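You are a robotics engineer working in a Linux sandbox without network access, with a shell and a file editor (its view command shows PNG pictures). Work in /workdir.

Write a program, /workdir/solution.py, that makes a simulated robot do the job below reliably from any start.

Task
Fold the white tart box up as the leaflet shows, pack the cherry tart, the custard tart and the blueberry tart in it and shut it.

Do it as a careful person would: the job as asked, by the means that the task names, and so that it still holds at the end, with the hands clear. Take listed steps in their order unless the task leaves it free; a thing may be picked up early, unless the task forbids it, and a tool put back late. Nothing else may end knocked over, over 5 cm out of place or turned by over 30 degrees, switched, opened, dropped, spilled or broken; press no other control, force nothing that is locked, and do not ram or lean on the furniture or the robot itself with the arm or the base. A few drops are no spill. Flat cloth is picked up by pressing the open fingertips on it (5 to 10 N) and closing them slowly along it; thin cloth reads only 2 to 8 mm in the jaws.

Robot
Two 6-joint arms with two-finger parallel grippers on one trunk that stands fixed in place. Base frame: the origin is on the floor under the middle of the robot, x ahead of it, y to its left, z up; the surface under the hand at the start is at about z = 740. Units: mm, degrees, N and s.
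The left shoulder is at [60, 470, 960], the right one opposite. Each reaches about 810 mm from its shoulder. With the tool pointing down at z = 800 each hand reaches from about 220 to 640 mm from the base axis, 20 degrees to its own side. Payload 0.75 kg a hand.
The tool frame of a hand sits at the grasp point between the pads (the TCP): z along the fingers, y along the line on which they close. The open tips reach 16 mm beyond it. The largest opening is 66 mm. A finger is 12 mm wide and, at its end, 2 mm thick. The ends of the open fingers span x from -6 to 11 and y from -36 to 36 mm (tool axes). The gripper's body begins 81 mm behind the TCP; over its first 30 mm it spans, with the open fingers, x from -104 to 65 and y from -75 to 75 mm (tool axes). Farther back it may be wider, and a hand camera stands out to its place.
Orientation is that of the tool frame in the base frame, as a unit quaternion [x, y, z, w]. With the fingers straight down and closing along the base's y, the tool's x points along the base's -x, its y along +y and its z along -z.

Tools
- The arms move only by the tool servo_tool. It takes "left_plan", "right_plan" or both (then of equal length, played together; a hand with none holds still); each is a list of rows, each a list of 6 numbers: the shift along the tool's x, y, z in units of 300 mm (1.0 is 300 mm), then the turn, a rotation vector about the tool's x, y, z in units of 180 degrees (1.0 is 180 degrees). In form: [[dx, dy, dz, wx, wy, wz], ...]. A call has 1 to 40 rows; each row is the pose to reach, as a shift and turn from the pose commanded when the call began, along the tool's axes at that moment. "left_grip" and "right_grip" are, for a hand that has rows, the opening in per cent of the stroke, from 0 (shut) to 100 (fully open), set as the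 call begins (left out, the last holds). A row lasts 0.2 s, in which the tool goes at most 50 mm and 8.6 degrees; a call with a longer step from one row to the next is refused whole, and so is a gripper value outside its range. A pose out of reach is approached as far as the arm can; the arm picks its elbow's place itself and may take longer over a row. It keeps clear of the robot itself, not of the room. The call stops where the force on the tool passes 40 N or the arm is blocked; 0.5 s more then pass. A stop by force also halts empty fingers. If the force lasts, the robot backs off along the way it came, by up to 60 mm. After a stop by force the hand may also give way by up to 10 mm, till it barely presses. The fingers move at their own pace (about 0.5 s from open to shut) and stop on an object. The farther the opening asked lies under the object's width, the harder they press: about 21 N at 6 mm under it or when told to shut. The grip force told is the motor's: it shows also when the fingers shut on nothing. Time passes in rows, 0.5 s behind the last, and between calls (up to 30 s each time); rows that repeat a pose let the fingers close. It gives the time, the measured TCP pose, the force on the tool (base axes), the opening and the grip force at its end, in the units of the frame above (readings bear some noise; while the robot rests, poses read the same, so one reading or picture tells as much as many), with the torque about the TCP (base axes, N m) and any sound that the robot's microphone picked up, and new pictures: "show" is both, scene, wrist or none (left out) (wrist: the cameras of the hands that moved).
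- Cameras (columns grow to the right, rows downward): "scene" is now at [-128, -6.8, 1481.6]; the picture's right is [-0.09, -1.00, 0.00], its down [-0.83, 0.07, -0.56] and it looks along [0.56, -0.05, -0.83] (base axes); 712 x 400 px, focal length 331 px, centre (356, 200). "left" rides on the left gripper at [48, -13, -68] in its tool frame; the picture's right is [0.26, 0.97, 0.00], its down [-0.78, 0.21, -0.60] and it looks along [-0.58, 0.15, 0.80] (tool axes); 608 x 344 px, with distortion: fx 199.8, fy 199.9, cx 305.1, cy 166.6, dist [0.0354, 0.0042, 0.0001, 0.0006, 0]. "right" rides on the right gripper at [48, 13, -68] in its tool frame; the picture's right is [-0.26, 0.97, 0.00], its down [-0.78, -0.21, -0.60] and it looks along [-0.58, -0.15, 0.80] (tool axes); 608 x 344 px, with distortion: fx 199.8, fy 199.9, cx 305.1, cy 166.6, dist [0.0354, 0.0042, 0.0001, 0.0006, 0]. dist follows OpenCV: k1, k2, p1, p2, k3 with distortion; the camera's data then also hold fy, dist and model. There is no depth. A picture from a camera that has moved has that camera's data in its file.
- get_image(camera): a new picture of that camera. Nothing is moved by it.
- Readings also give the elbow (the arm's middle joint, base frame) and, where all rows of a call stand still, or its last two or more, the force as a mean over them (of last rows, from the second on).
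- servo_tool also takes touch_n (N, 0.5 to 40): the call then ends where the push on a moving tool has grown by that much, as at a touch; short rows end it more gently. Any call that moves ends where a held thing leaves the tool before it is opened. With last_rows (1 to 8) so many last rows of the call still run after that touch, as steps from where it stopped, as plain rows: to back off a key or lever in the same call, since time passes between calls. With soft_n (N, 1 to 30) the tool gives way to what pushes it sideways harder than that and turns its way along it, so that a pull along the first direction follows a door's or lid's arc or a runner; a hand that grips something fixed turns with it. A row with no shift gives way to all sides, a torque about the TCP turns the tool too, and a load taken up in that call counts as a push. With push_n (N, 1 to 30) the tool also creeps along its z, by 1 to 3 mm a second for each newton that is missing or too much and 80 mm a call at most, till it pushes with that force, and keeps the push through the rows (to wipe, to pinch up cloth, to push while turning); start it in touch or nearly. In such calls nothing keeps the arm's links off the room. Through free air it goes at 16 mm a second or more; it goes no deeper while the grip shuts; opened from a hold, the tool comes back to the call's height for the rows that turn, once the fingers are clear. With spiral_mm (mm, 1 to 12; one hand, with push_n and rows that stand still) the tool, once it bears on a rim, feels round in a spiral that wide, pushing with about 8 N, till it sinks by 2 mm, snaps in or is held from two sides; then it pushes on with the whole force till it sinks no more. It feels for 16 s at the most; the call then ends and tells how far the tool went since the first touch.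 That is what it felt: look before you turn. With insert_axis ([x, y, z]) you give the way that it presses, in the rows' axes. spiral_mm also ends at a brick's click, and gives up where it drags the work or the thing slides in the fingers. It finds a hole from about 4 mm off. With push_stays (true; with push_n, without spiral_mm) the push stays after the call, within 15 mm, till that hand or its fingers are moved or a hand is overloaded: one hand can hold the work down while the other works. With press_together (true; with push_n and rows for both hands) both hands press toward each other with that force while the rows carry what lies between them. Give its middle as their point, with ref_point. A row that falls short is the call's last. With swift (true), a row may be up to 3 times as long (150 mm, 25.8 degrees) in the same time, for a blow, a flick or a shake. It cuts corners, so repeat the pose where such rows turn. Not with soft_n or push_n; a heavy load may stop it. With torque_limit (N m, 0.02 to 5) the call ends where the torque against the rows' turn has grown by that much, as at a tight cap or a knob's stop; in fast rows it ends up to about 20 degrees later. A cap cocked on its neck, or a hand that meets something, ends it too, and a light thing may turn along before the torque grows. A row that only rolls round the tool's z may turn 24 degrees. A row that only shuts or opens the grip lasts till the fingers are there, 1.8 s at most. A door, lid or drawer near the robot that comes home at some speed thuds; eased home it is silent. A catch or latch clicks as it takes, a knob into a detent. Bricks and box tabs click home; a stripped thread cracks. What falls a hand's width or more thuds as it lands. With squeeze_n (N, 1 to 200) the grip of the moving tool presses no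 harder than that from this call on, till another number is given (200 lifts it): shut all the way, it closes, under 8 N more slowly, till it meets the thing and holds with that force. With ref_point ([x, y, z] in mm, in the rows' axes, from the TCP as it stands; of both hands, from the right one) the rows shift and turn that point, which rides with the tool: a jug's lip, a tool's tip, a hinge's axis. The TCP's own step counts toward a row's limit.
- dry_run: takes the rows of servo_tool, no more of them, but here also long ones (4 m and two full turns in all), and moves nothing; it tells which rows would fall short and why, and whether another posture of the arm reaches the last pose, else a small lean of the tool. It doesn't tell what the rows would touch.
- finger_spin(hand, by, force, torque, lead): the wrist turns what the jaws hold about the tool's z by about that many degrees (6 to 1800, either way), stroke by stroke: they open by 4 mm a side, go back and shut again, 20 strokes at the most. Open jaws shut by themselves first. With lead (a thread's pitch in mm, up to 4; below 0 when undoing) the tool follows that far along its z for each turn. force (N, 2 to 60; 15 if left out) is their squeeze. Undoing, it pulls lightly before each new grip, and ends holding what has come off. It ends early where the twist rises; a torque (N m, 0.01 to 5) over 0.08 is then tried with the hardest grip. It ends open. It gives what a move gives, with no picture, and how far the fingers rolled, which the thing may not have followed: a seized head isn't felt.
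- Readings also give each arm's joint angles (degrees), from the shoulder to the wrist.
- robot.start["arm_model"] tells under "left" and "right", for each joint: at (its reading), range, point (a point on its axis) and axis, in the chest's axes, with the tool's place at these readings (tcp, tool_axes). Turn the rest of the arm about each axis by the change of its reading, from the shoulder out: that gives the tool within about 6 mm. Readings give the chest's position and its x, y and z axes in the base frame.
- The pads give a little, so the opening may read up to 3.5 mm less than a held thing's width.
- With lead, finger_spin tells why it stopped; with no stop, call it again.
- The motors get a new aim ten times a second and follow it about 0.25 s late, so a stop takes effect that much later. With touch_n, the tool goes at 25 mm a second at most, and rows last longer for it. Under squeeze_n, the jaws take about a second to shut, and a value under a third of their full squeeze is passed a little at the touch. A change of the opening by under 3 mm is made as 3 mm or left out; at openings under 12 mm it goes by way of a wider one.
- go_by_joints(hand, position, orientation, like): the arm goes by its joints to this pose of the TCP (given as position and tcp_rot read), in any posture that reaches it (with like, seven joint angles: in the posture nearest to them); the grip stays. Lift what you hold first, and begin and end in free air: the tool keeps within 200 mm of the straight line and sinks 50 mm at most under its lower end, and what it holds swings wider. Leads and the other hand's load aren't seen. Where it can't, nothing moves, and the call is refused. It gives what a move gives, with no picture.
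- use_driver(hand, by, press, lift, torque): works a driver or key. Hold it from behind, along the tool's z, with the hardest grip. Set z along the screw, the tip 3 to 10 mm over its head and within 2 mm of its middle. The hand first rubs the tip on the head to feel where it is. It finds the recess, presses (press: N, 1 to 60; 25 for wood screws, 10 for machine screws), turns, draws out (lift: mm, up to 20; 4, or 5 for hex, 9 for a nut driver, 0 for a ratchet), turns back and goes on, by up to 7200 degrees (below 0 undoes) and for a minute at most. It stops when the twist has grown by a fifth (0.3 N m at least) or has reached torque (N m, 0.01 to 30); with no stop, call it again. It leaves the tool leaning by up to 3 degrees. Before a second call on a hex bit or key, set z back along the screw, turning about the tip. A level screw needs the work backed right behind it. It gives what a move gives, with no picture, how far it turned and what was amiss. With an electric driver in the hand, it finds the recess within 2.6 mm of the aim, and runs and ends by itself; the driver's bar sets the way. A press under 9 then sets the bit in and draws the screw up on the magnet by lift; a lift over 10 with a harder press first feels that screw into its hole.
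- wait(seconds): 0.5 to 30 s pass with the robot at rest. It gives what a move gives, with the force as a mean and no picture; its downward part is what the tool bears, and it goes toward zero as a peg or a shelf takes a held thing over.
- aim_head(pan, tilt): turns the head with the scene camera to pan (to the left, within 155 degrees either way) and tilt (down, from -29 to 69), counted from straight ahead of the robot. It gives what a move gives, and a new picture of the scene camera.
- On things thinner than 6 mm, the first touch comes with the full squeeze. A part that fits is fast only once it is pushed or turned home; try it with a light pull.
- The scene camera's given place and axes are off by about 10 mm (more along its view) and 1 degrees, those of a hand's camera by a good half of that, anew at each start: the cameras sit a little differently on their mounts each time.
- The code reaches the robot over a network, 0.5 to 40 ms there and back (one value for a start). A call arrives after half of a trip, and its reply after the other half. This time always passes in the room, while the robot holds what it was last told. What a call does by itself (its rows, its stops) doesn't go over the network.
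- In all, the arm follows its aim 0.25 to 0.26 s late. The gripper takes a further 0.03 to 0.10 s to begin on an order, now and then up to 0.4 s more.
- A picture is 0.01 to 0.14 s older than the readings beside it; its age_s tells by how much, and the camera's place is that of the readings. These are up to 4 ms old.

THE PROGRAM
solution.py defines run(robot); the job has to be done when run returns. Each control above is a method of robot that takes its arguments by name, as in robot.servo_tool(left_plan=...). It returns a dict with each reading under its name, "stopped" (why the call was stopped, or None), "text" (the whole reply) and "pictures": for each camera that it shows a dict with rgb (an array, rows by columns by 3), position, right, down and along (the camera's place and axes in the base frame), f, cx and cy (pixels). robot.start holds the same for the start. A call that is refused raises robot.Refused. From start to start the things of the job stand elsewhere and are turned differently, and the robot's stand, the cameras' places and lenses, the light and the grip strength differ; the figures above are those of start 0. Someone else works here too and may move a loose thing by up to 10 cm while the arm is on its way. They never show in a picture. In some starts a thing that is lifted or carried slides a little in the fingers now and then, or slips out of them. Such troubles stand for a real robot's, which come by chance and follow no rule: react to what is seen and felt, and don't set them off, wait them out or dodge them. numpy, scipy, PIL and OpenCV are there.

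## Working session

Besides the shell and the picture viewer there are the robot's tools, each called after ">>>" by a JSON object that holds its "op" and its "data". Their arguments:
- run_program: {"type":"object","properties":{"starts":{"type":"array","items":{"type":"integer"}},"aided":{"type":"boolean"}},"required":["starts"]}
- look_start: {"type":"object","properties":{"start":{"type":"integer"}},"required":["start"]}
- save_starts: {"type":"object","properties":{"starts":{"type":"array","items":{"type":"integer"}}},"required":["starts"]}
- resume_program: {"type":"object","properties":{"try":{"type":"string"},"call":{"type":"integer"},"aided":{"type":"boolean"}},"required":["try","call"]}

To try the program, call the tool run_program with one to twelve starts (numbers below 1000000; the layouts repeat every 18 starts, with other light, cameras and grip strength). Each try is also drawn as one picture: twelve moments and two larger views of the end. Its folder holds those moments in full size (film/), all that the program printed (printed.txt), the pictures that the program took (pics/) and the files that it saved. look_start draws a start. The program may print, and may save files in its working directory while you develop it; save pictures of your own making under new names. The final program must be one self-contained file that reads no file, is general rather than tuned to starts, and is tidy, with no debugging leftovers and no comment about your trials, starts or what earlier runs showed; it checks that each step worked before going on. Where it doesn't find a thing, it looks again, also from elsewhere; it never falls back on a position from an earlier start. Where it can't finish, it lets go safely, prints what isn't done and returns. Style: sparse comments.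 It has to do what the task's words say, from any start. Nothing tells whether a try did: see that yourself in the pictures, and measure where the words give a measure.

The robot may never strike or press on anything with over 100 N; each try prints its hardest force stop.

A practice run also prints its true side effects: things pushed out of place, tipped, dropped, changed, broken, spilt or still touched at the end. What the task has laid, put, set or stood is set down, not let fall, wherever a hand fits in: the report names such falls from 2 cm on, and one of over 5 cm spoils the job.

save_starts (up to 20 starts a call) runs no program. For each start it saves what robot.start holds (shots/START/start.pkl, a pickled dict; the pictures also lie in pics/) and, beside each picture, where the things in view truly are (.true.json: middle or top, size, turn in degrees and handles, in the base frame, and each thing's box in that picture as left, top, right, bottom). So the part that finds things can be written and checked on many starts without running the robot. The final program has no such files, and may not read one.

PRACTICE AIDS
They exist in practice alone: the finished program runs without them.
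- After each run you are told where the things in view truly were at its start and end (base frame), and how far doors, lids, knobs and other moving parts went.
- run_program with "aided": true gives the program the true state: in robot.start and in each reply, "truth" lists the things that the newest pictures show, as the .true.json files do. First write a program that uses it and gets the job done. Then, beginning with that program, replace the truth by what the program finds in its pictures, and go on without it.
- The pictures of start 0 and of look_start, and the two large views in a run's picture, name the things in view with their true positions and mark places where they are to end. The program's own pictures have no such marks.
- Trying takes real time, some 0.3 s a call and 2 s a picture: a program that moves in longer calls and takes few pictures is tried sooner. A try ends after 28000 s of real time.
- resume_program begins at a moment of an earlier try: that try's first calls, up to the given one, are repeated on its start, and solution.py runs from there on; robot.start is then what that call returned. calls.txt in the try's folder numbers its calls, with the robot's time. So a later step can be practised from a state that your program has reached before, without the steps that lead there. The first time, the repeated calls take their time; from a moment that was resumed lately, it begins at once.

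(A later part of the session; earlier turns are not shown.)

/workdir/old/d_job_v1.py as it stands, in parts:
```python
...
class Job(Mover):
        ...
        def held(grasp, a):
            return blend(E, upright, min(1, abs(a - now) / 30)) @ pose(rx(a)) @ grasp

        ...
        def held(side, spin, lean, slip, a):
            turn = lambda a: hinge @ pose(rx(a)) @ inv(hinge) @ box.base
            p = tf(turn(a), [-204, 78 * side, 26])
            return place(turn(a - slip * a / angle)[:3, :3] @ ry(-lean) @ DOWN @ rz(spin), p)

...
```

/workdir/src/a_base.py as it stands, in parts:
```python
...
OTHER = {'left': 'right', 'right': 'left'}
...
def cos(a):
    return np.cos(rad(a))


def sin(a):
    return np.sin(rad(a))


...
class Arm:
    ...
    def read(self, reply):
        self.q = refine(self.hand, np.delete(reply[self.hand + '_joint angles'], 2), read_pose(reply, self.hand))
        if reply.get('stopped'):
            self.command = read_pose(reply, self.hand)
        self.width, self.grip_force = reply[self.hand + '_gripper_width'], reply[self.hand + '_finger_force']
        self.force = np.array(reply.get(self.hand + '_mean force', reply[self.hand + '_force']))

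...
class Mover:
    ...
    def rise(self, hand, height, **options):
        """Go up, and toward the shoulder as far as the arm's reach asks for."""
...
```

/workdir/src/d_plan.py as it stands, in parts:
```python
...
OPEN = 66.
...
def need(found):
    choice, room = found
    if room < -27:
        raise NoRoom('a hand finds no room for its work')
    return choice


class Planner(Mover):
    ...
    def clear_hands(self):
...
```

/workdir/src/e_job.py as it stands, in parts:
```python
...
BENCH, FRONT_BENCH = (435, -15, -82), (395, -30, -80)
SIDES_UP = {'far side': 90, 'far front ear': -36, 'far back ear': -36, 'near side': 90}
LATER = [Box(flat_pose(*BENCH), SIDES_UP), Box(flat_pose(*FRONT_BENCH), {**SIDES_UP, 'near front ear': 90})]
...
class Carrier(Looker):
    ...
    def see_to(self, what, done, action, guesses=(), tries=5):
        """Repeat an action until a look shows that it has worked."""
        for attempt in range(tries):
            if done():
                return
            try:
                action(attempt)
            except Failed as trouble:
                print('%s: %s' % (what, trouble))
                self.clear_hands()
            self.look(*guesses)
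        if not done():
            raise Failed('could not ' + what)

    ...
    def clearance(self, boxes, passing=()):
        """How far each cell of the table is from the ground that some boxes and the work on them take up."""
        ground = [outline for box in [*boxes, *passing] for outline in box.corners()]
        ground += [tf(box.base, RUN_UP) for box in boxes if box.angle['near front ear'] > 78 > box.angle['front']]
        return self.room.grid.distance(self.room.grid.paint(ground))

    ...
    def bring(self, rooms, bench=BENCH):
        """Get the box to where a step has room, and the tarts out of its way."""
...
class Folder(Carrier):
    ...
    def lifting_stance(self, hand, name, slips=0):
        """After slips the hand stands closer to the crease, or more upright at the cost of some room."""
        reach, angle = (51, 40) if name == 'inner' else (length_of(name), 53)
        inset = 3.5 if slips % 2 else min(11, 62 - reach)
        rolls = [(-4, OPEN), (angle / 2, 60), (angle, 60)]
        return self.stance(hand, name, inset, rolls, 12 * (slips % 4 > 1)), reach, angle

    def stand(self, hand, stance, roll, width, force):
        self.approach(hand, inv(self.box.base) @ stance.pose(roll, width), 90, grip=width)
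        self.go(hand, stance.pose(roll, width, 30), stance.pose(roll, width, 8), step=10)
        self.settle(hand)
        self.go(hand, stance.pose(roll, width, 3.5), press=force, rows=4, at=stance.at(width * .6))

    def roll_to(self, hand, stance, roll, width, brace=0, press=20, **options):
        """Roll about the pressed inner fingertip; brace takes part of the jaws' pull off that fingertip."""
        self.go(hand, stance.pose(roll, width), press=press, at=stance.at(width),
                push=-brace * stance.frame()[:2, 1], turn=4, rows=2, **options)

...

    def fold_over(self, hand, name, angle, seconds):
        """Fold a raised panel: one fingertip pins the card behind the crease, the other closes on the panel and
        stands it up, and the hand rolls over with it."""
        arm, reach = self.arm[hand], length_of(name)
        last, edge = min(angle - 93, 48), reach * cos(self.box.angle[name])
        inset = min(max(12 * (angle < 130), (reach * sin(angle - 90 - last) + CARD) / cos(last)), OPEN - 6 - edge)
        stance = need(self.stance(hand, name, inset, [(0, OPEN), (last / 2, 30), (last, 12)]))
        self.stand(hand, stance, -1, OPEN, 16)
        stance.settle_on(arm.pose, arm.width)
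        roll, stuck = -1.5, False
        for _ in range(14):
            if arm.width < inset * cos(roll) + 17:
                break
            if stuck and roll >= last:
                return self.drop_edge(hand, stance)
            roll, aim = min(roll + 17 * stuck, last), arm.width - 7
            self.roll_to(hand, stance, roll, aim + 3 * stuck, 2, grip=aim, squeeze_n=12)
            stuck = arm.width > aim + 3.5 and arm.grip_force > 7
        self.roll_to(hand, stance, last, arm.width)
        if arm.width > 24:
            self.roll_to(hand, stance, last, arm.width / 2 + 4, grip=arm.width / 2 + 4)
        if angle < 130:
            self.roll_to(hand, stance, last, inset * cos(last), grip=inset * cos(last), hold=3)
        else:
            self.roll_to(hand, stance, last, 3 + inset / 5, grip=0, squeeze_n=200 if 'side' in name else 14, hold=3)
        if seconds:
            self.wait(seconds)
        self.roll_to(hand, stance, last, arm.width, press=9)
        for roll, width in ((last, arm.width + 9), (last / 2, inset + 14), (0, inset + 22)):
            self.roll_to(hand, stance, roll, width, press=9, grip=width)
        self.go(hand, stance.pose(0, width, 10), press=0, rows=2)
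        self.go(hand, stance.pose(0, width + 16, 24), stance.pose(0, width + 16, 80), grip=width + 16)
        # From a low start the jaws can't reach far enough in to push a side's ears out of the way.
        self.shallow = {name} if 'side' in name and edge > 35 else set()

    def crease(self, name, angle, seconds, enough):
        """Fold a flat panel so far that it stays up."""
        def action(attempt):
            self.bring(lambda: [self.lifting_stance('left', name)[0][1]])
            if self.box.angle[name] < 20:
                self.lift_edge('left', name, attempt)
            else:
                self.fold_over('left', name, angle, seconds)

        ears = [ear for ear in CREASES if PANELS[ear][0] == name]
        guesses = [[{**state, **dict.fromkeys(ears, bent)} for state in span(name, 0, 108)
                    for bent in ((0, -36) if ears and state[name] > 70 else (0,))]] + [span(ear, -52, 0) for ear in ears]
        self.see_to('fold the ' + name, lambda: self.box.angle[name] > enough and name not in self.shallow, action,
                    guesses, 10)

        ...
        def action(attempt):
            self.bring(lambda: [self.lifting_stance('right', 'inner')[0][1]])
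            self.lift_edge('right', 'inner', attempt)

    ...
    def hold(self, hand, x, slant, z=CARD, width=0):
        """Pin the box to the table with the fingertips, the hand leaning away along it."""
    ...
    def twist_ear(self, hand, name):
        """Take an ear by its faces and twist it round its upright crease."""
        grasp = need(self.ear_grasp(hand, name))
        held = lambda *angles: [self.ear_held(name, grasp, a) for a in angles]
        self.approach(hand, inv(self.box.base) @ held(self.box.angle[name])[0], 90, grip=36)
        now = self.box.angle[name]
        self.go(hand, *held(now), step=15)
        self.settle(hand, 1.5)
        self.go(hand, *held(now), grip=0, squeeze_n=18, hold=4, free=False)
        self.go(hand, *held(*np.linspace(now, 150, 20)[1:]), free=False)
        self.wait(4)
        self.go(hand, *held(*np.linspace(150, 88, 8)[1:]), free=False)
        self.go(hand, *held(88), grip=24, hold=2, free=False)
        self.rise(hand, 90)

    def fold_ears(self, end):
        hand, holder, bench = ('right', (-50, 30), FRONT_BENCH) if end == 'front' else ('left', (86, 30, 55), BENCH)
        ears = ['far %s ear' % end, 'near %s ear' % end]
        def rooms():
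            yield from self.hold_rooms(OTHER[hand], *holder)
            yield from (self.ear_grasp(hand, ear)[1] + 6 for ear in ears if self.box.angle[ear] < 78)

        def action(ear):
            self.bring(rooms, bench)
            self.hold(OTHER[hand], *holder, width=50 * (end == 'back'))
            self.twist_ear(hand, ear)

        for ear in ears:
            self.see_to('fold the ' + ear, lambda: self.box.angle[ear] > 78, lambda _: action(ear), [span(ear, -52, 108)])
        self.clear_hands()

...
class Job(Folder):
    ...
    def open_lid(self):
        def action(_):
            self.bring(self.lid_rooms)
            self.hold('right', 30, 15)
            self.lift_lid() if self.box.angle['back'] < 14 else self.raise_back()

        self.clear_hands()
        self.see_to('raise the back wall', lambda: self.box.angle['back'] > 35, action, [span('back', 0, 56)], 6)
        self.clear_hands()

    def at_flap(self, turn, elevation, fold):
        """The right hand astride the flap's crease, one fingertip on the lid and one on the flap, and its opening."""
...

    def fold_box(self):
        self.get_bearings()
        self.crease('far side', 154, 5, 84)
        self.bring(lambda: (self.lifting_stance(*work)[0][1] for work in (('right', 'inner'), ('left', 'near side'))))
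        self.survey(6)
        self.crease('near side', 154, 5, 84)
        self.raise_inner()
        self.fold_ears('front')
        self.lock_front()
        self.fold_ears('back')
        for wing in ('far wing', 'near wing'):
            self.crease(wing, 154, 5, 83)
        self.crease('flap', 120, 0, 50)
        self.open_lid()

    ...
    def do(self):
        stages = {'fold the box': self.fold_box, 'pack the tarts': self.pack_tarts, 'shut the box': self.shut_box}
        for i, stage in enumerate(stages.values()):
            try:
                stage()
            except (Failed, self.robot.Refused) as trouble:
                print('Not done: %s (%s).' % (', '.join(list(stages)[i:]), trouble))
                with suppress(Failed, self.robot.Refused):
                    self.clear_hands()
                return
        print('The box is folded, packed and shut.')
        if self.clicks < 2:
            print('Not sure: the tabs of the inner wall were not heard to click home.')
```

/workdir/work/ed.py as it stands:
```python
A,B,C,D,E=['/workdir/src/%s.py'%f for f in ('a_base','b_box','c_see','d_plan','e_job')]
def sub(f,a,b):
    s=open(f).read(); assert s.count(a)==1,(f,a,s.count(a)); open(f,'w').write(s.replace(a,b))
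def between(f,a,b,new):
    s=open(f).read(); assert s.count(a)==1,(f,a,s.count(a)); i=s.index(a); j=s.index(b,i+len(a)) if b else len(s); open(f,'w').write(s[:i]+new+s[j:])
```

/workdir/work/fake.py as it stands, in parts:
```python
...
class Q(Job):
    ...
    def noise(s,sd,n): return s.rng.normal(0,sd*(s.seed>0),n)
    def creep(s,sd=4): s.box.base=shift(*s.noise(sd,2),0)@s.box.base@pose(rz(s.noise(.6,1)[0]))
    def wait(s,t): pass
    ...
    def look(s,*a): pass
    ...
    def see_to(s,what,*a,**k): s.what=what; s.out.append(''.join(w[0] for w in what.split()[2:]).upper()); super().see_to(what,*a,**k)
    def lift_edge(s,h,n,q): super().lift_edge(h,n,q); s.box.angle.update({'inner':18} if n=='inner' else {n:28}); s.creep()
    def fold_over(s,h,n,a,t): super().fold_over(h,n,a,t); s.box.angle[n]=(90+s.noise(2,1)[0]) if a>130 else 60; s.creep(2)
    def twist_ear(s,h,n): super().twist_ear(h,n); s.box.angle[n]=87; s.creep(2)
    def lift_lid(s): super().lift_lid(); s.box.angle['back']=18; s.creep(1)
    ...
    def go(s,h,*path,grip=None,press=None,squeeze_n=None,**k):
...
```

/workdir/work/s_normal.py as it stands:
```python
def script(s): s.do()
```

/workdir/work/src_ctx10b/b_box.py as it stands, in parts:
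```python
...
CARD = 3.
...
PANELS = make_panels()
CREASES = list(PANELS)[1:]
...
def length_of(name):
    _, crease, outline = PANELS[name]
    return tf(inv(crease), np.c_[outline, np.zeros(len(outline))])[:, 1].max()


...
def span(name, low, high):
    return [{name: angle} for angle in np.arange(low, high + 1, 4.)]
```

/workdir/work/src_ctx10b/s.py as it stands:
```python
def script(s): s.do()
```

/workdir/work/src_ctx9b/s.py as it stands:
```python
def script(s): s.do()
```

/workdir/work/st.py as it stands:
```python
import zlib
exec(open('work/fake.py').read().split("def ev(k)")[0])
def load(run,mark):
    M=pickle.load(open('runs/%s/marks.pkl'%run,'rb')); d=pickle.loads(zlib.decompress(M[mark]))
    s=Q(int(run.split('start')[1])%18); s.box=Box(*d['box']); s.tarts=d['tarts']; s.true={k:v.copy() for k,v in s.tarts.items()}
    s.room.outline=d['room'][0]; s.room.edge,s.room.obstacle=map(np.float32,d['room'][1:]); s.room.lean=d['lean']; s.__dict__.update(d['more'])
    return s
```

```bash
cd /workdir; export OMP_NUM_THREADS=1; cat > /tmp/e4.py <<'E'
exec(open('work/ed.py').read())
sub(E,'''        """Repeat an action until a look shows that it has worked."""
        for attempt in range(tries):
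            if done():
                return
            try:
                action(attempt)
            except Failed as trouble:
                print('%s: %s' % (what, trouble))
                self.clear_hands()
            self.look(*guesses)
''','''        """Repeat an action until a look shows that it has worked. By what it has felt, the action may give
        narrower guesses for that look."""
        for attempt in range(tries):
            if done():
                return
            try:
                felt = action(attempt)
            except Failed as trouble:
                print('%s: %s' % (what, trouble))
                felt = self.clear_hands()
            self.look(*felt or guesses)
''')
sub(E,'''                felt = self.clear_hands()
''','''                self.clear_hands()
                felt = None
''')
sub(E,'''        """Take an ear by its faces and twist it round its upright crease."""''','''        """Take an ear by its faces and twist it round its upright crease; gives whether the jaws kept hold."""''')
sub(E,'''        self.wait(4)
        self.go(hand, *held(*np.linspace(150, 88, 8)[1:]), free=False)
        self.go(hand, *held(88), grip=24, hold=2, free=False)
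        self.rise(hand, 90)
''','''        self.wait(4)
        kept = self.arm[hand].width > 1.2
        self.go(hand, *held(*np.linspace(150, 88, 8)[1:]), free=False)
        self.go(hand, *held(88), grip=24, hold=2, free=False)
        self.rise(hand, 90)
        return kept
''')
sub(E,'''        def action(ear):
            self.bring(rooms, bench)
            self.hold(OTHER[hand], *holder, width=50 * (end == 'back'))
            self.twist_ear(hand, ear)

        for ear in ears:
            self.see_to('fold the ' + ear, lambda: self.box.angle[ear] > 78, lambda _: action(ear), [span(ear, -52, 108)])
''','''        def action(_):
            self.bring(rooms, bench)
            self.hold(OTHER[hand], *holder, width=50 * (end == 'back'))
            if self.twist_ear(hand, ear):
                self.box.angle[ear] = 87.
                return [span(ear, 64, 108)]

        for ear in ears:
            self.see_to('fold the ' + ear, lambda: self.box.angle[ear] > EAR_IN, action, [span(ear, -52, 108)])
''')
sub(E,"for ear in ears if self.box.angle[ear] < 78)","for ear in ears if self.box.angle[ear] < EAR_IN)")
sub(E,"if box.angle['near front ear'] > 78 > box.angle['front']]","if box.angle['near front ear'] > EAR_IN > box.angle['front']]")
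sub(E,"SIDES_UP = {","EAR_IN = 74\nSIDES_UP = {")
sub('work/fake.py',"super().twist_ear(h,n); s.box.angle[n]=87; s.creep(2)","super().twist_ear(h,n); s.box.angle[n]=87; s.creep(2); return True")
sub(E,'''            except (Failed, self.robot.Refused) as trouble:
                print('Not done: %s (%s).' % (', '.join(list(stages)[i:]), trouble))
                with suppress(Failed, self.robot.Refused):
''','''            except Exception as trouble:
                print('Not done: %s (%s).' % (', '.join(list(stages)[i:]), trouble))
                with suppress(Exception):
''')
E
python /tmp/e4.py; python - <<'E'
import pickle
L=pickle.load(open('/workdir/runs/075_start66/log.pkl','rb'))
print([(j,L[j]['left_gripper_width'],L[j]['left_finger_force']) for j in range(538,547) if 'left_gripper_width' in L[j]])
E
cp work/s_normal.py src/s.py; python work/fake.py 0,1; awk 'length>120 {print FILENAME": "FNR": "length}' src/[a-f]_*.py
```

```text
[(540, 36.2, 0.1), (541, 0.6, 0.0), (542, 0.5, 0.0), (543, 0.6, 0.1), (544, 0.6, 0.0), (545, 23.5, 0.0), (546, 23.7, 0.0)]
17:0 t162 [316 114 -61]ch(585,-11) cu(464,-116) bl(536,144) | FS bl:l(575,165)8/8 drag[356 114 -61 g102] ch:r(590,-175)42/42 cu:r(560,-245)8/8 [455 40 -88 g22] NS Not done: fold the box, pack the tarts, shut the box (could not fold the near side).
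      8x fold the near side: a hand finds no room for its work
failed [(17, 0)] of 36 carries 5.111111111111111
src/e_job.py: 473: 121
src/e_job.py: 594: 121
src/e_job.py: 709: 121
src/e_job.py: 725: 122
```

```bash
cd /workdir; export OMP_NUM_THREADS=1; cat > /tmp/e5.py <<'E'
exec(open('work/ed.py').read())
sub('work/fake.py',"if a>130 else 60; s.creep(2)","if a>130 else 60; s.creep(2); s.box.angle.update({e:-36. for e in CREASES if PANELS[e][0]==n})")
E
python /tmp/e5.py; python work/fake.py 0,1 17 -v
```

```text
17:0 t166 [316 114 -61]ch(585,-11) cu(464,-116) bl(536,144) | FS bl:l(575,165)8/8 drag[356 114 -61 g102] ch:r(590,-175)42/42 cu:r(560,-245)8/8 bl:l(615,210)8/8 [455 40 -88 g22] NS Not done: fold the box, pack the tarts, shut the box (could not fold the near side).
      8x fold the near side: a hand finds no room for its work
17:1 t83 [316 118 -61]ch(585,-7) cu(464,-112) bl(536,148) | FS bl:l(575,165)8/8 drag[356 118 -61 g100] ch:r(590,-175)42/42 cu:r(560,-245)8/8 [455 80 -70 g47] NS IW ch:r(610,-205)8/8 [435 -15 -76 g41] FFE [395 -30 -82 g111] NFE FW TH FBE NBE FW NW [455 -15 -88 g70] F BW [435 0 -76 g96] P ch:r(402,30)16/16 cu:r(420,-37)8/8 bl:l(464,7)24/24 L 
failed [(17, 0)] of 2 carries 5.5
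```

```bash
cd /workdir; export OMP_NUM_THREADS=1; cat > /tmp/e6.py <<'E'
exec(open('work/ed.py').read())
sub(E,'''    def stand(self, hand, stance, roll, width, force):''','''    def folding_stance(self, hand, name, deepest=OPEN):
        reach, angle = length_of(name), OVERFOLD[name]
        last = min(angle - 93, 48)
        inset = min(max(12 * (angle < 130), (reach * sin(angle - 90 - last) + CARD) / cos(last)), deepest)
        return self.stance(hand, name, inset, [(0, OPEN), (last / 2, 30), (last, 12)]), inset, last

    def crease_rooms(self, name):
        if self.box.angle[name] < 20:
            yield self.lifting_stance('left', name)[0][1]
        yield self.folding_stance('left', name)[0][1] + 10

    def stand(self, hand, stance, roll, width, force):''')
sub(E,'''    def fold_over(self, hand, name, angle, seconds):''','''    def fold_over(self, hand, name):''')
sub(E,'''        arm, reach = self.arm[hand], length_of(name)
        last, edge = min(angle - 93, 48), reach * cos(self.box.angle[name])
        inset = min(max(12 * (angle < 130), (reach * sin(angle - 90 - last) + CARD) / cos(last)), OPEN - 6 - edge)
        stance = need(self.stance(hand, name, inset, [(0, OPEN), (last / 2, 30), (last, 12)]))
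''','''        arm, edge = self.arm[hand], length_of(name) * cos(self.box.angle[name])
        found, inset, last = self.folding_stance(hand, name, OPEN - 6 - edge)
        stance = need(found)
''')
sub(E,'''        if angle < 130:
            self.roll_to(hand, stance, last, inset * cos(last), grip=inset * cos(last), hold=3)
        else:
            self.roll_to(hand, stance, last, 3 + inset / 5, grip=0, squeeze_n=200 if 'side' in name else 14, hold=3)
        if seconds:
            self.wait(seconds)
''','''        if name == 'flap':
            self.roll_to(hand, stance, last, inset * cos(last), grip=inset * cos(last), hold=3)
        else:
            self.roll_to(hand, stance, last, 3 + inset / 5, grip=0, squeeze_n=200 if 'side' in name else 14, hold=3)
            self.wait(5)
''')
sub(E,'''        reach, angle = length_of(name), OVERFOLD[name]
        last = min(angle - 93, 48)
        inset = min(max(12 * (angle < 130), (reach * sin(angle - 90 - last) + CARD) / cos(last)), deepest)
''','''        """The flap is folded to 120 degrees only, so that its spring holds the lid; all else to 154."""
        last, inset = (27, 12) if name == 'flap' else (48, (length_of(name) * sin(16) + CARD) / cos(48))
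        inset = min(inset, deepest)
''')
sub(E,'''    def crease(self, name, angle, seconds, enough):''','''    def crease(self, name, enough):''')
sub(E,'''            self.bring(lambda: [self.lifting_stance('left', name)[0][1]])
''','''            self.bring(partial(self.crease_rooms, name))
''')
sub(E,"self.fold_over('left', name, angle, seconds)","self.fold_over('left', name)")
sub(E,'''        self.crease('far side', 154, 5, 84)
        self.bring(lambda: (self.lifting_stance(*work)[0][1] for work in (('right', 'top'), ('left', 'near side'))))
'''.replace("'top'","'inner'"),'''        self.crease('far side', 84)
        self.bring(lambda: concatenate([self.lifting_stance('right', 'inner')[0][1]], self.crease_rooms('near side')))
''')
sub(E,"self.crease('near side', 154, 5, 84)","self.crease('near side', 84)")
sub(E,"self.crease(wing, 154, 5, 83)","self.crease(wing, 83)")
sub(E,"self.crease('flap', 120, 0, 50)","self.crease('flap', 50)")
sub(E,'''        self.bring(lambda: concatenate([self.lifting_stance('right', 'inner')[0][1]], self.crease_rooms('near side')))
''','''        self.bring(self.bench_rooms)
''')
sub(E,'''    def fold_box(self):''','''    def bench_rooms(self):
        yield self.lifting_stance('right', 'inner')[0][1]
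        yield from self.crease_rooms('near side')

    def fold_box(self):''')
sub('work/fake.py',"def fold_over(s,h,n,a,t): super().fold_over(h,n,a,t); s.box.angle[n]=(90+s.noise(2,1)[0]) if a>130 else 60","def fold_over(s,h,n): super().fold_over(h,n); s.box.angle[n]=(90+s.noise(2,1)[0]) if n!='flap' else 60")
E
python /tmp/e6.py; python - <<'E'
import numpy as np
c=lambda a:np.cos(np.radians(a)); s=lambda a:np.sin(np.radians(a))
print('old flap inset',max(12,(45.6*s(3)+3)/c(27)),'side',(53.2*s(16)+3)/c(48),'wing',(45.3*s(16)+3)/c(48))
E
time python work/fake.py 0 -v | cut -c1-330
```

```text
old flap inset 12 side 26.398295282866066 wing 23.14402012303804Traceback (most recent call last):
  File "/workdir/work/fake.py", line 71, in <module>
    seeds=eval('[%s]'%sys.argv[1]) if len(sys.argv)>1 else [0]; ks=eval('[%s]'%sys.argv[2]) if len(sys.argv)>2 else range(18); R=[]
                                                                   ~~~~^^^^^^^^^^^^^^^^^^^^
  File "<string>", line 1, in <module>
NameError: name 'v' is not defined. Did you mean: 'ev'?

real	0m0.441s
user	0m0.377s
sys	0m0.052s
```

```bash
cd /workdir; export OMP_NUM_THREADS=1; time timeout 570 python work/fake.py 0 '*range(18)' -v | sed 's/[a-z][a-z]([-0-9]*,[-0-9]*) //g; s/([-0-9]*,[-0-9]*)[0-9]*\/[0-9]*//g' | cut -c1-260
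```

```text
0:0 t18 [405 266 -23]| FS bl:l cu:r ch:r bl:l [435 20 -70 g28] NS IW FFE [395 -30 -82 g93] NFE FW TH FBE NBE FW NW [435 -15 -82 g86] F BW [415 -15 -76 g106] P ch:r cu:r bl:l L 
1:0 t5 [388 39 -96]| FS NS IW FFE NFE FW TH FBE NBE FW NW F BW P ch:r cu:r bl:r L 
2:0 t5 [395 27 -72]| FS NS IW FFE cu:r [395 -30 -82 g78] NFE FW TH FBE NBE FW NW [435 -15 -82 g101] F BW P ch:r cu:r bl:r L 
3:0 t20 [462 34 -107]| FS drag[382 94 -107 g999] [435 20 -70 g999] NS IW FFE [395 -30 -82 g999] NFE FW TH FBE NBE FW NW [435 -15 -82 g999] F BW P ch:r cu:r bl:r L 
4:0 t19 [437 5 -99]| FS drag[377 45 -99 g163] [435 20 -70 g136] NS IW FFE [395 -30 -82 g136] NFE FW ch:r TH FBE NBE FW NW [435 -15 -82 g192] F BW P ch:r cu:r bl:r L 
5:0 t18 [316 259 -57]| FS ch:r bl:l [435 20 -70 g70] NS IW FFE [395 -30 -82 g77] NFE FW TH FBE NBE FW NW [435 -15 -82 g72] F BW [415 -15 -76 g86] P ch:r cu:l bl:l L 
6:0 t15 [398 47 -78]| FS cu:r [435 20 -70 g999] NS IW FFE ch:r [395 -30 -82 g999] NFE FW TH FBE NBE FW NW [435 -15 -88 g999] F BW P ch:r cu:r bl:r L 
7:0 t19 [409 273 -46]| FS bl:l cu:r ch:r bl:l [435 20 -70 g33] NS IW FFE [395 -30 -82 g103] NFE FW TH FBE NBE FW NW [435 -15 -82 g96] F BW [435 0 -76 g116] P ch:r cu:r bl:l L 
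8:0 t17 [397 5 -94]| FS drag[377 25 -94 g86] [435 20 -70 g106] NS IW FFE [395 -30 -82 g136] NFE FW cu:r TH FBE NBE FW NW [435 -15 -82 g146] F BW P ch:r cu:r bl:r L 
9:0 t19 [331 216 -38]| FS ch:r cu:l [435 20 -70 g70] NS IW FFE [395 -30 -82 g68] NFE FW TH FBE NBE FW NW [435 -15 -82 g64] F BW [415 -15 -76 g79] P ch:r cu:l bl:l L 
10:0 t17 [427 34 -89]| FS drag[407 34 -89 g102] [435 20 -70 g72] NS IW FFE ch:r [395 -30 -82 g72] NFE FW cu:r TH FBE NBE FW NW [435 -15 -88 g143] F BW P ch:r cu:r bl:r L 
11:0 t18 [302 188 -26]| FS ch:l [435 20 -70 g60] NS IW FFE [395 -30 -82 g58] NFE FW TH FBE NBE FW NW [435 -15 -82 g54] F BW [415 -15 -76 g68] P ch:l cu:r bl:l L 
12:0 t18 [417 -8 -93]| FS drag[377 12 -93 g999] [435 20 -70 g999] NS IW FFE [395 -30 -82 g999] NFE FW bl:r TH FBE NBE FW NW [435 -15 -82 g999] F BW P ch:r cu:r bl:r L 
13:0 t5 [418 60 -65]| FS NS IW ch:r [435 -15 -82 g124] FFE [395 -30 -82 g124] NFE FW cu:r TH FBE NBE FW NW [435 -15 -82 g169] F BW P ch:r cu:r bl:r L 
14:0 t22 [446 53 -119]| FS drag[366 113 -119 g999] bl:r [435 20 -70 g999] NS IW FFE ch:r cu:r [395 -30 -82 g999] NFE FW TH FBE NBE FW NW [435 -15 -88 g999] F BW P ch:r cu:r bl:r L 
15:0 t19 [419 229 -46]| FS drag[379 229 -46 g12] ch:r cu:r bl:l [435 20 -70 g55] NS IW FFE [395 -30 -82 g52] NFE FW TH FBE NBE FW NW [435 -15 -82 g50] F BW [415 -15 -76 g61] P ch:r cu:r bl:l L 
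16:0 t28 [363 350 -20]| FS cu:l bl:l cu:l ch:l [435 40 -70 g26] NS IW [435 0 -70 g114] FFE [395 -15 -82 g143] NFE FW [435 0 -82 g109] TH FBE NBE FW NW F BW P ch:l cu:l bl:l L 
17:0 t62 [316 114 -61]| FS bl:l drag[356 114 -61 g102] ch:r cu:r [455 80 -70 g46] NS IW cu:r ch:r [435 -30 -82 g46] FFE [395 -30 -82 g108] NFE FW TH FBE NBE FW NW [455 -15 -88 g67] F BW [415 -30 -82 g93] P ch:r cu:r bl:l L 
failed [] of 18 carries 5.111111111111111
real	3m9.992s
user	5m40.417s
sys	0m0.243s
```

```bash
cd /workdir && cp -r src work/src_ctx11a && wc -l src/*.py && cat work/mk.sh work/final.sh && awk 'length>120 {print FILENAME": "FNR}' src/[a-f]_*.py && cat src/s.py
```

```text
   417 src/a_base.py
    91 src/b_box.py
   400 src/c_see.py
   328 src/d_plan.py
    40 src/dev.py
   836 src/e_job.py
     4 src/f_run.py
     1 src/s.py
    83 src/x1.py
  2200 total
# mk.sh [try call]...
cd /workdir; cat src/a_base.py src/b_box.py src/c_see.py src/d_plan.py src/e_job.py src/dev.py src/x1.py src/s.py > solution.py
python3 - "$@" >> solution.py <<'P'
import pickle,base64,sys,numpy as np
a=sys.argv[1:]
def sig(r): return [float(x) for x in (r['left_position']+r['right_position'] if 'left_position' in r else list(list(r['pictures'].values())[0]['rgb'][::7,::7].mean((0,1)))*2)]
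for t,c in zip(a[::2],a[1::2]):
    c,m=(c.split(':')*2)[:2]
    L=pickle.load(open('runs/%s/log.pkl'%t,'rb')); M=pickle.load(open('runs/%s/marks.pkl'%t,'rb')); off=M.get('off',0)
    print('STATES.append((%r,%s,%r,%r))'%(base64.b64encode(M[int(m)]),c,sig(L[int(c)-off]),t))
P
python3 -m py_compile solution.py
cd /workdir; cat src/a_base.py src/b_box.py src/c_see.py src/d_plan.py src/e_job.py src/f_run.py > solution.py; python3 -m py_compile solution.py
src/e_job.py: 482
src/e_job.py: 603
src/e_job.py: 718
src/e_job.py: 734
def script(s): s.do()
```

```bash
cd /workdir && cat src/a_base.py
```

```text
from contextlib import suppress
from functools import partial
from itertools import islice, product

import cv2
import numpy as np
from scipy.ndimage import map_coordinates
from scipy.optimize import least_squares
from scipy.spatial.transform import Rotation

rad, deg, norm = np.radians, np.degrees, np.linalg.norm
TABLE = 740.
SIGN = {'left': -1, 'right': 1}
OTHER = {'left': 'right', 'right': 'left'}
TIP = np.array([2.5, 0, 15.5])


class Failed(Exception):
    pass


class Stopped(Failed):
    pass


class NoRoom(Failed):
    pass


# ---------------------------------------------------------------- poses

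def unit(v):
    return np.asarray(v, float) / norm(v)


def cos(a):
    return np.cos(rad(a))


def sin(a):
    return np.sin(rad(a))


def rx(a):
    return np.array([[1, 0, 0], [0, cos(a), -sin(a)], [0, sin(a), cos(a)]])


def ry(a):
    return np.array([[cos(a), 0, sin(a)], [0, 1, 0], [-sin(a), 0, cos(a)]])


def rz(a):
    return np.array([[cos(a), -sin(a), 0], [sin(a), cos(a), 0], [0, 0, 1]])


def rotv(v):
    return cv2.Rodrigues(rad(np.asarray(v, float)))[0]


def logr(R):
    return deg(Rotation.from_matrix(R).as_rotvec())


def pose(R=np.eye(3), p=(0, 0, 0)):
    T = np.eye(4)
    T[:3, :3], T[:3, 3] = R, p
    return T


def shift(*d):
    return pose(p=d)


def inv(T):
    return pose(T[:3, :3].T, -T[:3, :3].T @ T[:3, 3])


def tf(T, P):
    return np.asarray(P, float) @ T[:3, :3].T + T[:3, 3]


def place(R, p, at=TIP):
    """The pose with orientation R whose point `at` lies at p."""
    return pose(R, np.asarray(p, float) - R @ np.asarray(at, float))


def blend(A, B, t, at=TIP):
    R = A[:3, :3] @ rotv(logr(A[:3, :3].T @ B[:3, :3]) * t)
    return place(R, tf(A, at) * (1 - t) + tf(B, at) * t, at)


def apart(A, B, at=TIP):
    return norm(tf(A, at) - tf(B, at)), norm(logr(A[:3, :3].T @ B[:3, :3]))


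def flat_pose(x, y, yaw):
    return pose(rz(yaw), [x, y, TABLE])


def bearing(v):
    return deg(np.arctan2(v[1], v[0]))


def yaw_of(T):
    return bearing(T[:, 0])


def tilt_of(axis):
    return deg(np.arccos(np.clip(axis[2], -1, 1)))


def wrap(a):
    return (a + 180) % 360 - 180


DOWN = ry(180)


# ---------------------------------------------------------------- arms

Q_MIN = np.array([-175, -104, 2, -175, -105, -175])
Q_MAX = np.array([175, 70, 178, 175, 126, 175])
STIFFNESS = np.array([.75, 3.5, 3.6, .8, 1.9, .2])  # N m per degree


def shoulder(hand):
    return np.array([60, -470. * SIGN[hand], 960])


def chain(hand, q):
    """Tool pose, and a point and the axis of each joint."""
    s, p0 = SIGN[hand], shoulder(hand)
    R1 = rz(s * q[0])
    R2 = R1 @ ry(q[1])
    R3 = R2 @ ry(q[2])
    R4 = R3 @ rz(s * q[3])
    R5 = R4 @ ry(q[4])
    R6 = R5 @ rz(s * q[5])
    p1 = p0 + R2 @ [59.55, 0, 300]
    p2 = p1 + R3[:, 2] * 300
    axes = np.array([[0, 0, s], R1[:, 1], R2[:, 1], s * R3[:, 2], R4[:, 1], s * R5[:, 2]])
    return pose(R6, p2 + R6[:, 2] * 199.8), np.array([p0, p0, p1, p2, p2, p2]), axes


def fk(hand, q):
    return chain(hand, q)[0]


def ik(hand, T):
    s = SIGN[hand]
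    w = T[:3, 3] - T[:3, 2] * 199.8 - shoulder(hand)
    upper, kink = np.hypot(59.55, 300), np.arctan2(59.55, 300)
    c = (w @ w - upper ** 2 - 300 ** 2) / (600 * upper)
    if abs(c) > 1:
        return None
    bend = np.arccos(c)
    rise = np.arctan2(np.hypot(w[0], w[1]), w[2]) - np.arctan2(300 * np.sin(bend), upper + 300 * c)
    q1, q2, q3 = deg([np.arctan2(w[1], w[0]), rise - kink, bend + kink])
    M = (rz(q1) @ ry(q2 + q3)).T @ T[:3, :3]
    q4, q5, q6 = deg([np.arctan2(M[1, 2], M[0, 2]), np.arccos(np.clip(M[2, 2], -1, 1)),
                      np.arctan2(M[2, 1], -M[2, 0])])
    return np.array([s * q1, q2, q3, s * q4, q5, s * q6])


def refine(hand, q, goal):
    """The joint angles near q that give a pose."""
    for _ in range(2):
        T, P, A = chain(hand, q)
        J = np.r_[np.cross(A, T[:3, 3] - P).T, A.T * 100]
        miss = np.r_[goal[:3, 3] - T[:3, 3], 100 * rad(logr(goal[:3, :3] @ T[:3, :3].T))]
        q = q + deg(np.linalg.solve(J.T @ J + np.eye(6) * 100, J.T @ miss))
    return q


def joint_margin(hand, T):
    q = ik(hand, T)
    return -99 if q is None else min((q - Q_MIN).min(), (Q_MAX - q).min())


def gravity_torque(hand, q):
    T, P, A = chain(hand, q)
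    masses = ((P[0] + P[2]) / 2, .8, 1), ((P[2] + P[3]) / 2, .8, 2), (tf(T, [-8, 0, -130]), .9, 5)
    return sum(m * (np.arange(6) <= last) * (A * np.cross(p - P, [0, 0, -.00981])).sum(1)
               for p, m, last in masses)


def read_pose(reply, hand):
    return pose(Rotation.from_quat(reply[hand + '_tcp_rot']).as_matrix(), reply[hand + '_position'])


class Arm:
    """One arm: where it truly is, and what to command so that it gets to a goal."""

    def __init__(self, hand):
        self.hand = hand
        self.cal = np.zeros(18)  # joint offsets, sag per N m, camera mount
        # A joint trails its command by a constant, by its weight, and by friction.
        self.lag = np.c_[np.zeros(6), [0, .05, 0, 0, 0, 0], [.15, .5, .45, .15, .4, .25], [0, .04, .04, 0, 0, 0]]
        spread = ([.05, 0, .1, 0], [.2, .05, .2, .03], [.2, .08, .2, .05], [.1, .3, .1, 0], [.1, .3, .2, 0],
                  [.1, 0, .1, 0])
        self.lag_cov = np.array([np.diag(np.square(s)) for s in spread])
        self.sense = np.zeros(6)
        self.load, self.press, self.trim = np.zeros(6), 0, 0
        self.command = self.goal = None

    def read(self, reply):
        self.q = refine(self.hand, np.delete(reply[self.hand + '_joint angles'], 2), read_pose(reply, self.hand))
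        if reply.get('stopped'):
            self.command = read_pose(reply, self.hand)
        self.width, self.grip_force = reply[self.hand + '_gripper_width'], reply[self.hand + '_finger_force']
        self.force = np.array(reply.get(self.hand + '_mean force', reply[self.hand + '_force']))

    def error(self, q, cal=None):
        cal = self.cal if cal is None else cal
        return cal[:6] + cal[6:12] * gravity_torque(self.hand, q)

    @property
    def pose(self):
        return fk(self.hand, self.q + self.error(self.q))

    def solve(self, T):
        q = ik(self.hand, T)
        if q is None:
            raise Failed('a pose is out of reach')
        return q - self.error(q)

    def lag_terms(self, q):
        G = gravity_torque(self.hand, q)
        return np.c_[np.ones(6), G, -self.sense, -self.sense * abs(G)]

    def give(self, q, load):
        """How far the joints yield to a force (load[:3]) exerted at a tool point (load[3:])."""
        T, P, A = chain(self.hand, q)
        return np.cross(A, tf(T, load[3:]) - P) @ load[:3] / 1000 / STIFFNESS

    def downward(self, q, strain):
        """The downward force that a strain of the joints amounts to."""
        T, P, A = chain(self.hand, q)
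        J = np.r_[np.cross(A, T[:3, 3] - P).T / 1000, A.T * .1]
        return -np.linalg.solve(J @ J.T + np.eye(6) * 1e-4, J @ (strain * STIFFNESS))[2]

    def commands(self, path, load, free):
        """Poses to command along a path, and the joints that end up sliding."""
        pressing = load[:3].any()
        loaded = pressing or self.load[:3].any()
        last = self.q if free else self.solve(self.goal)
        run, out = np.zeros(6), []
        for i, T in enumerate(path):
            q = self.solve(T)
            step, last, t = q - last, q, (i + 1) / len(path)
            self.sense = np.clip(self.sense * (.5 if pressing else .8) + step / (.1 if loaded else .07), -1, 1)
            run = np.where(run * step > 0, run + step, step)
            lag = self.lag_terms(q) * self.lag
            give = self.give(q, self.load) * (1 - t) + self.give(q, load) * t
            if pressing:
                # What is added against friction must neither lift the hand off nor trip the force stop.
                press, added = self.downward(q, give), -self.downward(q, lag[:, 2:].sum(1))
                excess = added - np.clip(added, -.15 * press, max(0, min(.25 * press, 27 - press)))
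                give += self.give(q, np.r_[0, 0, excess, load[3:]])
            out.append(fk(self.hand, q - lag.sum(1) + give))
        self.goal, self.load = path[-1], load
        lesson = abs(run) > .6, self.lag_terms(q), q - lag.sum(1)
        if not pressing:
            # Left on, what is added against friction would make the joints creep past the goal.
            out += [out[-1], fk(self.hand, q - lag[:, :2].sum(1))]
            self.sense = np.zeros(6)
        return out, lesson

    def learn(self, sliding, terms, commanded):
        seen = self.q - commanded
        for j in np.flatnonzero(sliding):
            P, h = self.lag_cov[j], terms[j]
            gain = P @ h / (h @ P @ h + .01)
            self.lag[j] += gain * np.clip(seen[j] - h @ self.lag[j], -.6, .6)
            P += np.diag([.0005, 0, .0005, 0]) - np.outer(gain, h @ P)


def divide(start, path, step, turn, at=TIP, least=1):
    out = []
    for T in path:
        far, angle = apart(start, T, at)
        n = int(max(least, np.ceil(far / step - 1e-6), np.ceil(angle / turn - 1e-6)))
        out += [blend(start, T, (i + 1) / n, at) for i in range(n)]
        start = T
    return out


class Mover:
    def __init__(self, robot):
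        self.robot = robot
        self.arm = {hand: Arm(hand) for hand in SIGN}
        self.clicks = 0
        self.take(robot.start)

    def take(self, reply):
        self.clicks += str(reply.get('heard')).count('click')
        for arm in self.arm.values():
            arm.read(reply)
        return reply

    def press_again(self, hand):
        """A stop ends the push of both hands."""
        if self.arm[hand].press:
            self.go(hand, self.arm[hand].goal)

    def wait(self, seconds):
        if self.take(self.robot.wait(seconds=seconds))['stopped']:
            for hand in SIGN:
                self.press_again(hand)

    def anchor(self, hand):
        """Make the commanded pose known by commanding the present one."""
        arm = self.arm[hand]
        T = fk(hand, arm.q)
        with suppress(self.robot.Refused):
            self.take(self.robot.go_by_joints(hand=hand, position=T[:3, 3].tolist(),
                                              orientation=Rotation.from_matrix(T[:3, :3]).as_quat().tolist(),
                                              like=np.insert(arm.q, 2, 0).tolist()))
        arm.command, arm.goal, arm.load = T, arm.pose, np.zeros(6)

    def go(self, hand, *path, step=25, turn=6, rows=1, hold=0, free=True, grip=None, press=None, at=TIP,
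           push=(0, 0), carrying=False, **options):
        """Lead the hand through true poses; press is a downward force at the tool point `at`."""
        arm = self.arm[hand]
        if press and arm.press:
            felt = norm(arm.force)
            arm.trim = .8 * arm.trim + np.clip(felt, .85 * arm.press, 30) - felt
            arm.trim = np.clip(arm.trim, -.6 * press, .3 * press)
        elif press is not None:
            arm.trim = 0
        if press is not None:
            arm.press = press
        load = arm.load if press is None else np.r_[push, -press - arm.trim, at]
        free = free and not load[:3].any() and not arm.load[:3].any()
        if press:
            rows = max(rows, int(abs(arm.solve(path[-1]) - arm.solve(arm.goal)).max() / 5 / len(path)))
        commands, lesson = arm.commands(divide(arm.goal, path, step, turn, least=rows), load, free)
        plan = divide(arm.command, commands, 48, 8.3, at=(0, 0, 0)) + commands[-1:] * hold
        if grip is not None:
            options[hand + '_grip'] = float(np.clip(grip / .66, 0, 100))
        while plan:
            part, plan = plan[:40], plan[40:]
            steps = [inv(arm.command) @ T for T in part]
            options[hand + '_plan'] = [(D[:3, 3] / 300).tolist() + (logr(D[:3, :3]) / 180).tolist() for D in steps]
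            reply, arm.command = self.robot.servo_tool(**options), part[-1]
            self.take(reply)
            if 'left the tool' in (reply['stopped'] or '') and not carrying:
                self.press_again(OTHER[hand])
                nearest = np.argmin([sum(apart(arm.command, T)) for T in part])
                plan = divide(arm.command, part[nearest:] + plan, 48, 8.3, at=(0, 0, 0))
            elif reply['stopped'] or 'out of reach' in reply['text']:
                arm.command, arm.goal, arm.load, arm.press = read_pose(reply, hand), arm.pose, np.zeros(6), 0
                self.press_again(OTHER[hand])
                raise Stopped('the %s hand was stopped (%s)' % (hand, reply['stopped'] or 'out of reach'))
        if free and norm(arm.force) < 4:
            arm.learn(*lesson)

    def miss(self, hand, at=TIP):
        arm = self.arm[hand]
        return tf(arm.pose, at) - tf(arm.goal, at)

    def settle(self, hand, tolerance=.8):
        for _ in range(3):
            if norm(self.miss(hand)) > tolerance:
                self.go(hand, self.arm[hand].goal)

    def insist(self, hand, at=TIP, limit=12, tolerance=1.):
        """Push on until a tool point is where it should be, against what resists it."""
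        arm = self.arm[hand]
        goal, extra = arm.goal, np.zeros(3)
        for _ in range(4):
            miss = tf(goal, at) - tf(arm.pose, at)
            if norm(miss) < tolerance or norm(extra) > limit - .1:
                break
            extra += miss
            extra *= min(1, limit / norm(extra))
            self.go(hand, shift(*extra) @ goal, free=False, rows=2)

    def rise(self, hand, height, **options):
        """Go up, and toward the shoulder as far as the arm's reach asks for."""
        T = self.arm[hand].goal
        inward, up = unit(shoulder(hand)[:2] - T[:2, 3]), max(0, TABLE + height - tf(T, TIP)[2])
        for back in (0, 5, 10, 20, 35):
            above = shift(*inward * back, up) @ T
            if joint_margin(hand, above) > 0 and ik(hand, above)[2] > 22:
                break
        self.go(hand, above, **options)


# ---------------------------------------------------------------- clearance

def hand_blocks(hand, width):
    """The gripper as blocks (low corner, high corner) in the tool frame."""
    w, y = width / 2, 13 * SIGN[hand]
    blocks = [[(-37, -75, -108), (17, 75, -78)], [(-40, -35, -215), (30, 35, -108)],
              [(17, y - 22, -110), (65, y + 22, -66)], [(-118, -25, -145), (-37, 25, -95)]]
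    for back, front, half, thick in ((0, 15.5, 7, 5), (-16, 0, 13, 11), (-36, -16, 20, 18), (-78, -36, 28, 26)):
        blocks += [[(-half, w, back), (half, w + thick, front)], [(-half, -w - thick, back), (half, -w, front)]]
    return np.array(blocks, float)


GRID = np.stack(np.meshgrid(*[[0, .5, 1]] * 3), -1).reshape(-1, 1, 3)
DECK = np.array([[(-400, -605, 0), (185, 605, 833)]], float)


def block_points(blocks):
    return (blocks[:, 0] + GRID * (blocks[:, 1] - blocks[:, 0])).reshape(-1, 3)


def block_gap(blocks, points):
    outside = np.maximum(blocks[:, None, 0] - points, points - blocks[:, None, 1])
    return (norm(np.maximum(outside, 0), axis=-1) + np.minimum(outside.max(-1), 0)).min()


def forearm(hand, T):
    _, P, _ = chain(hand, ik(hand, T))
    return np.linspace(P[2], P[3], 8)
```

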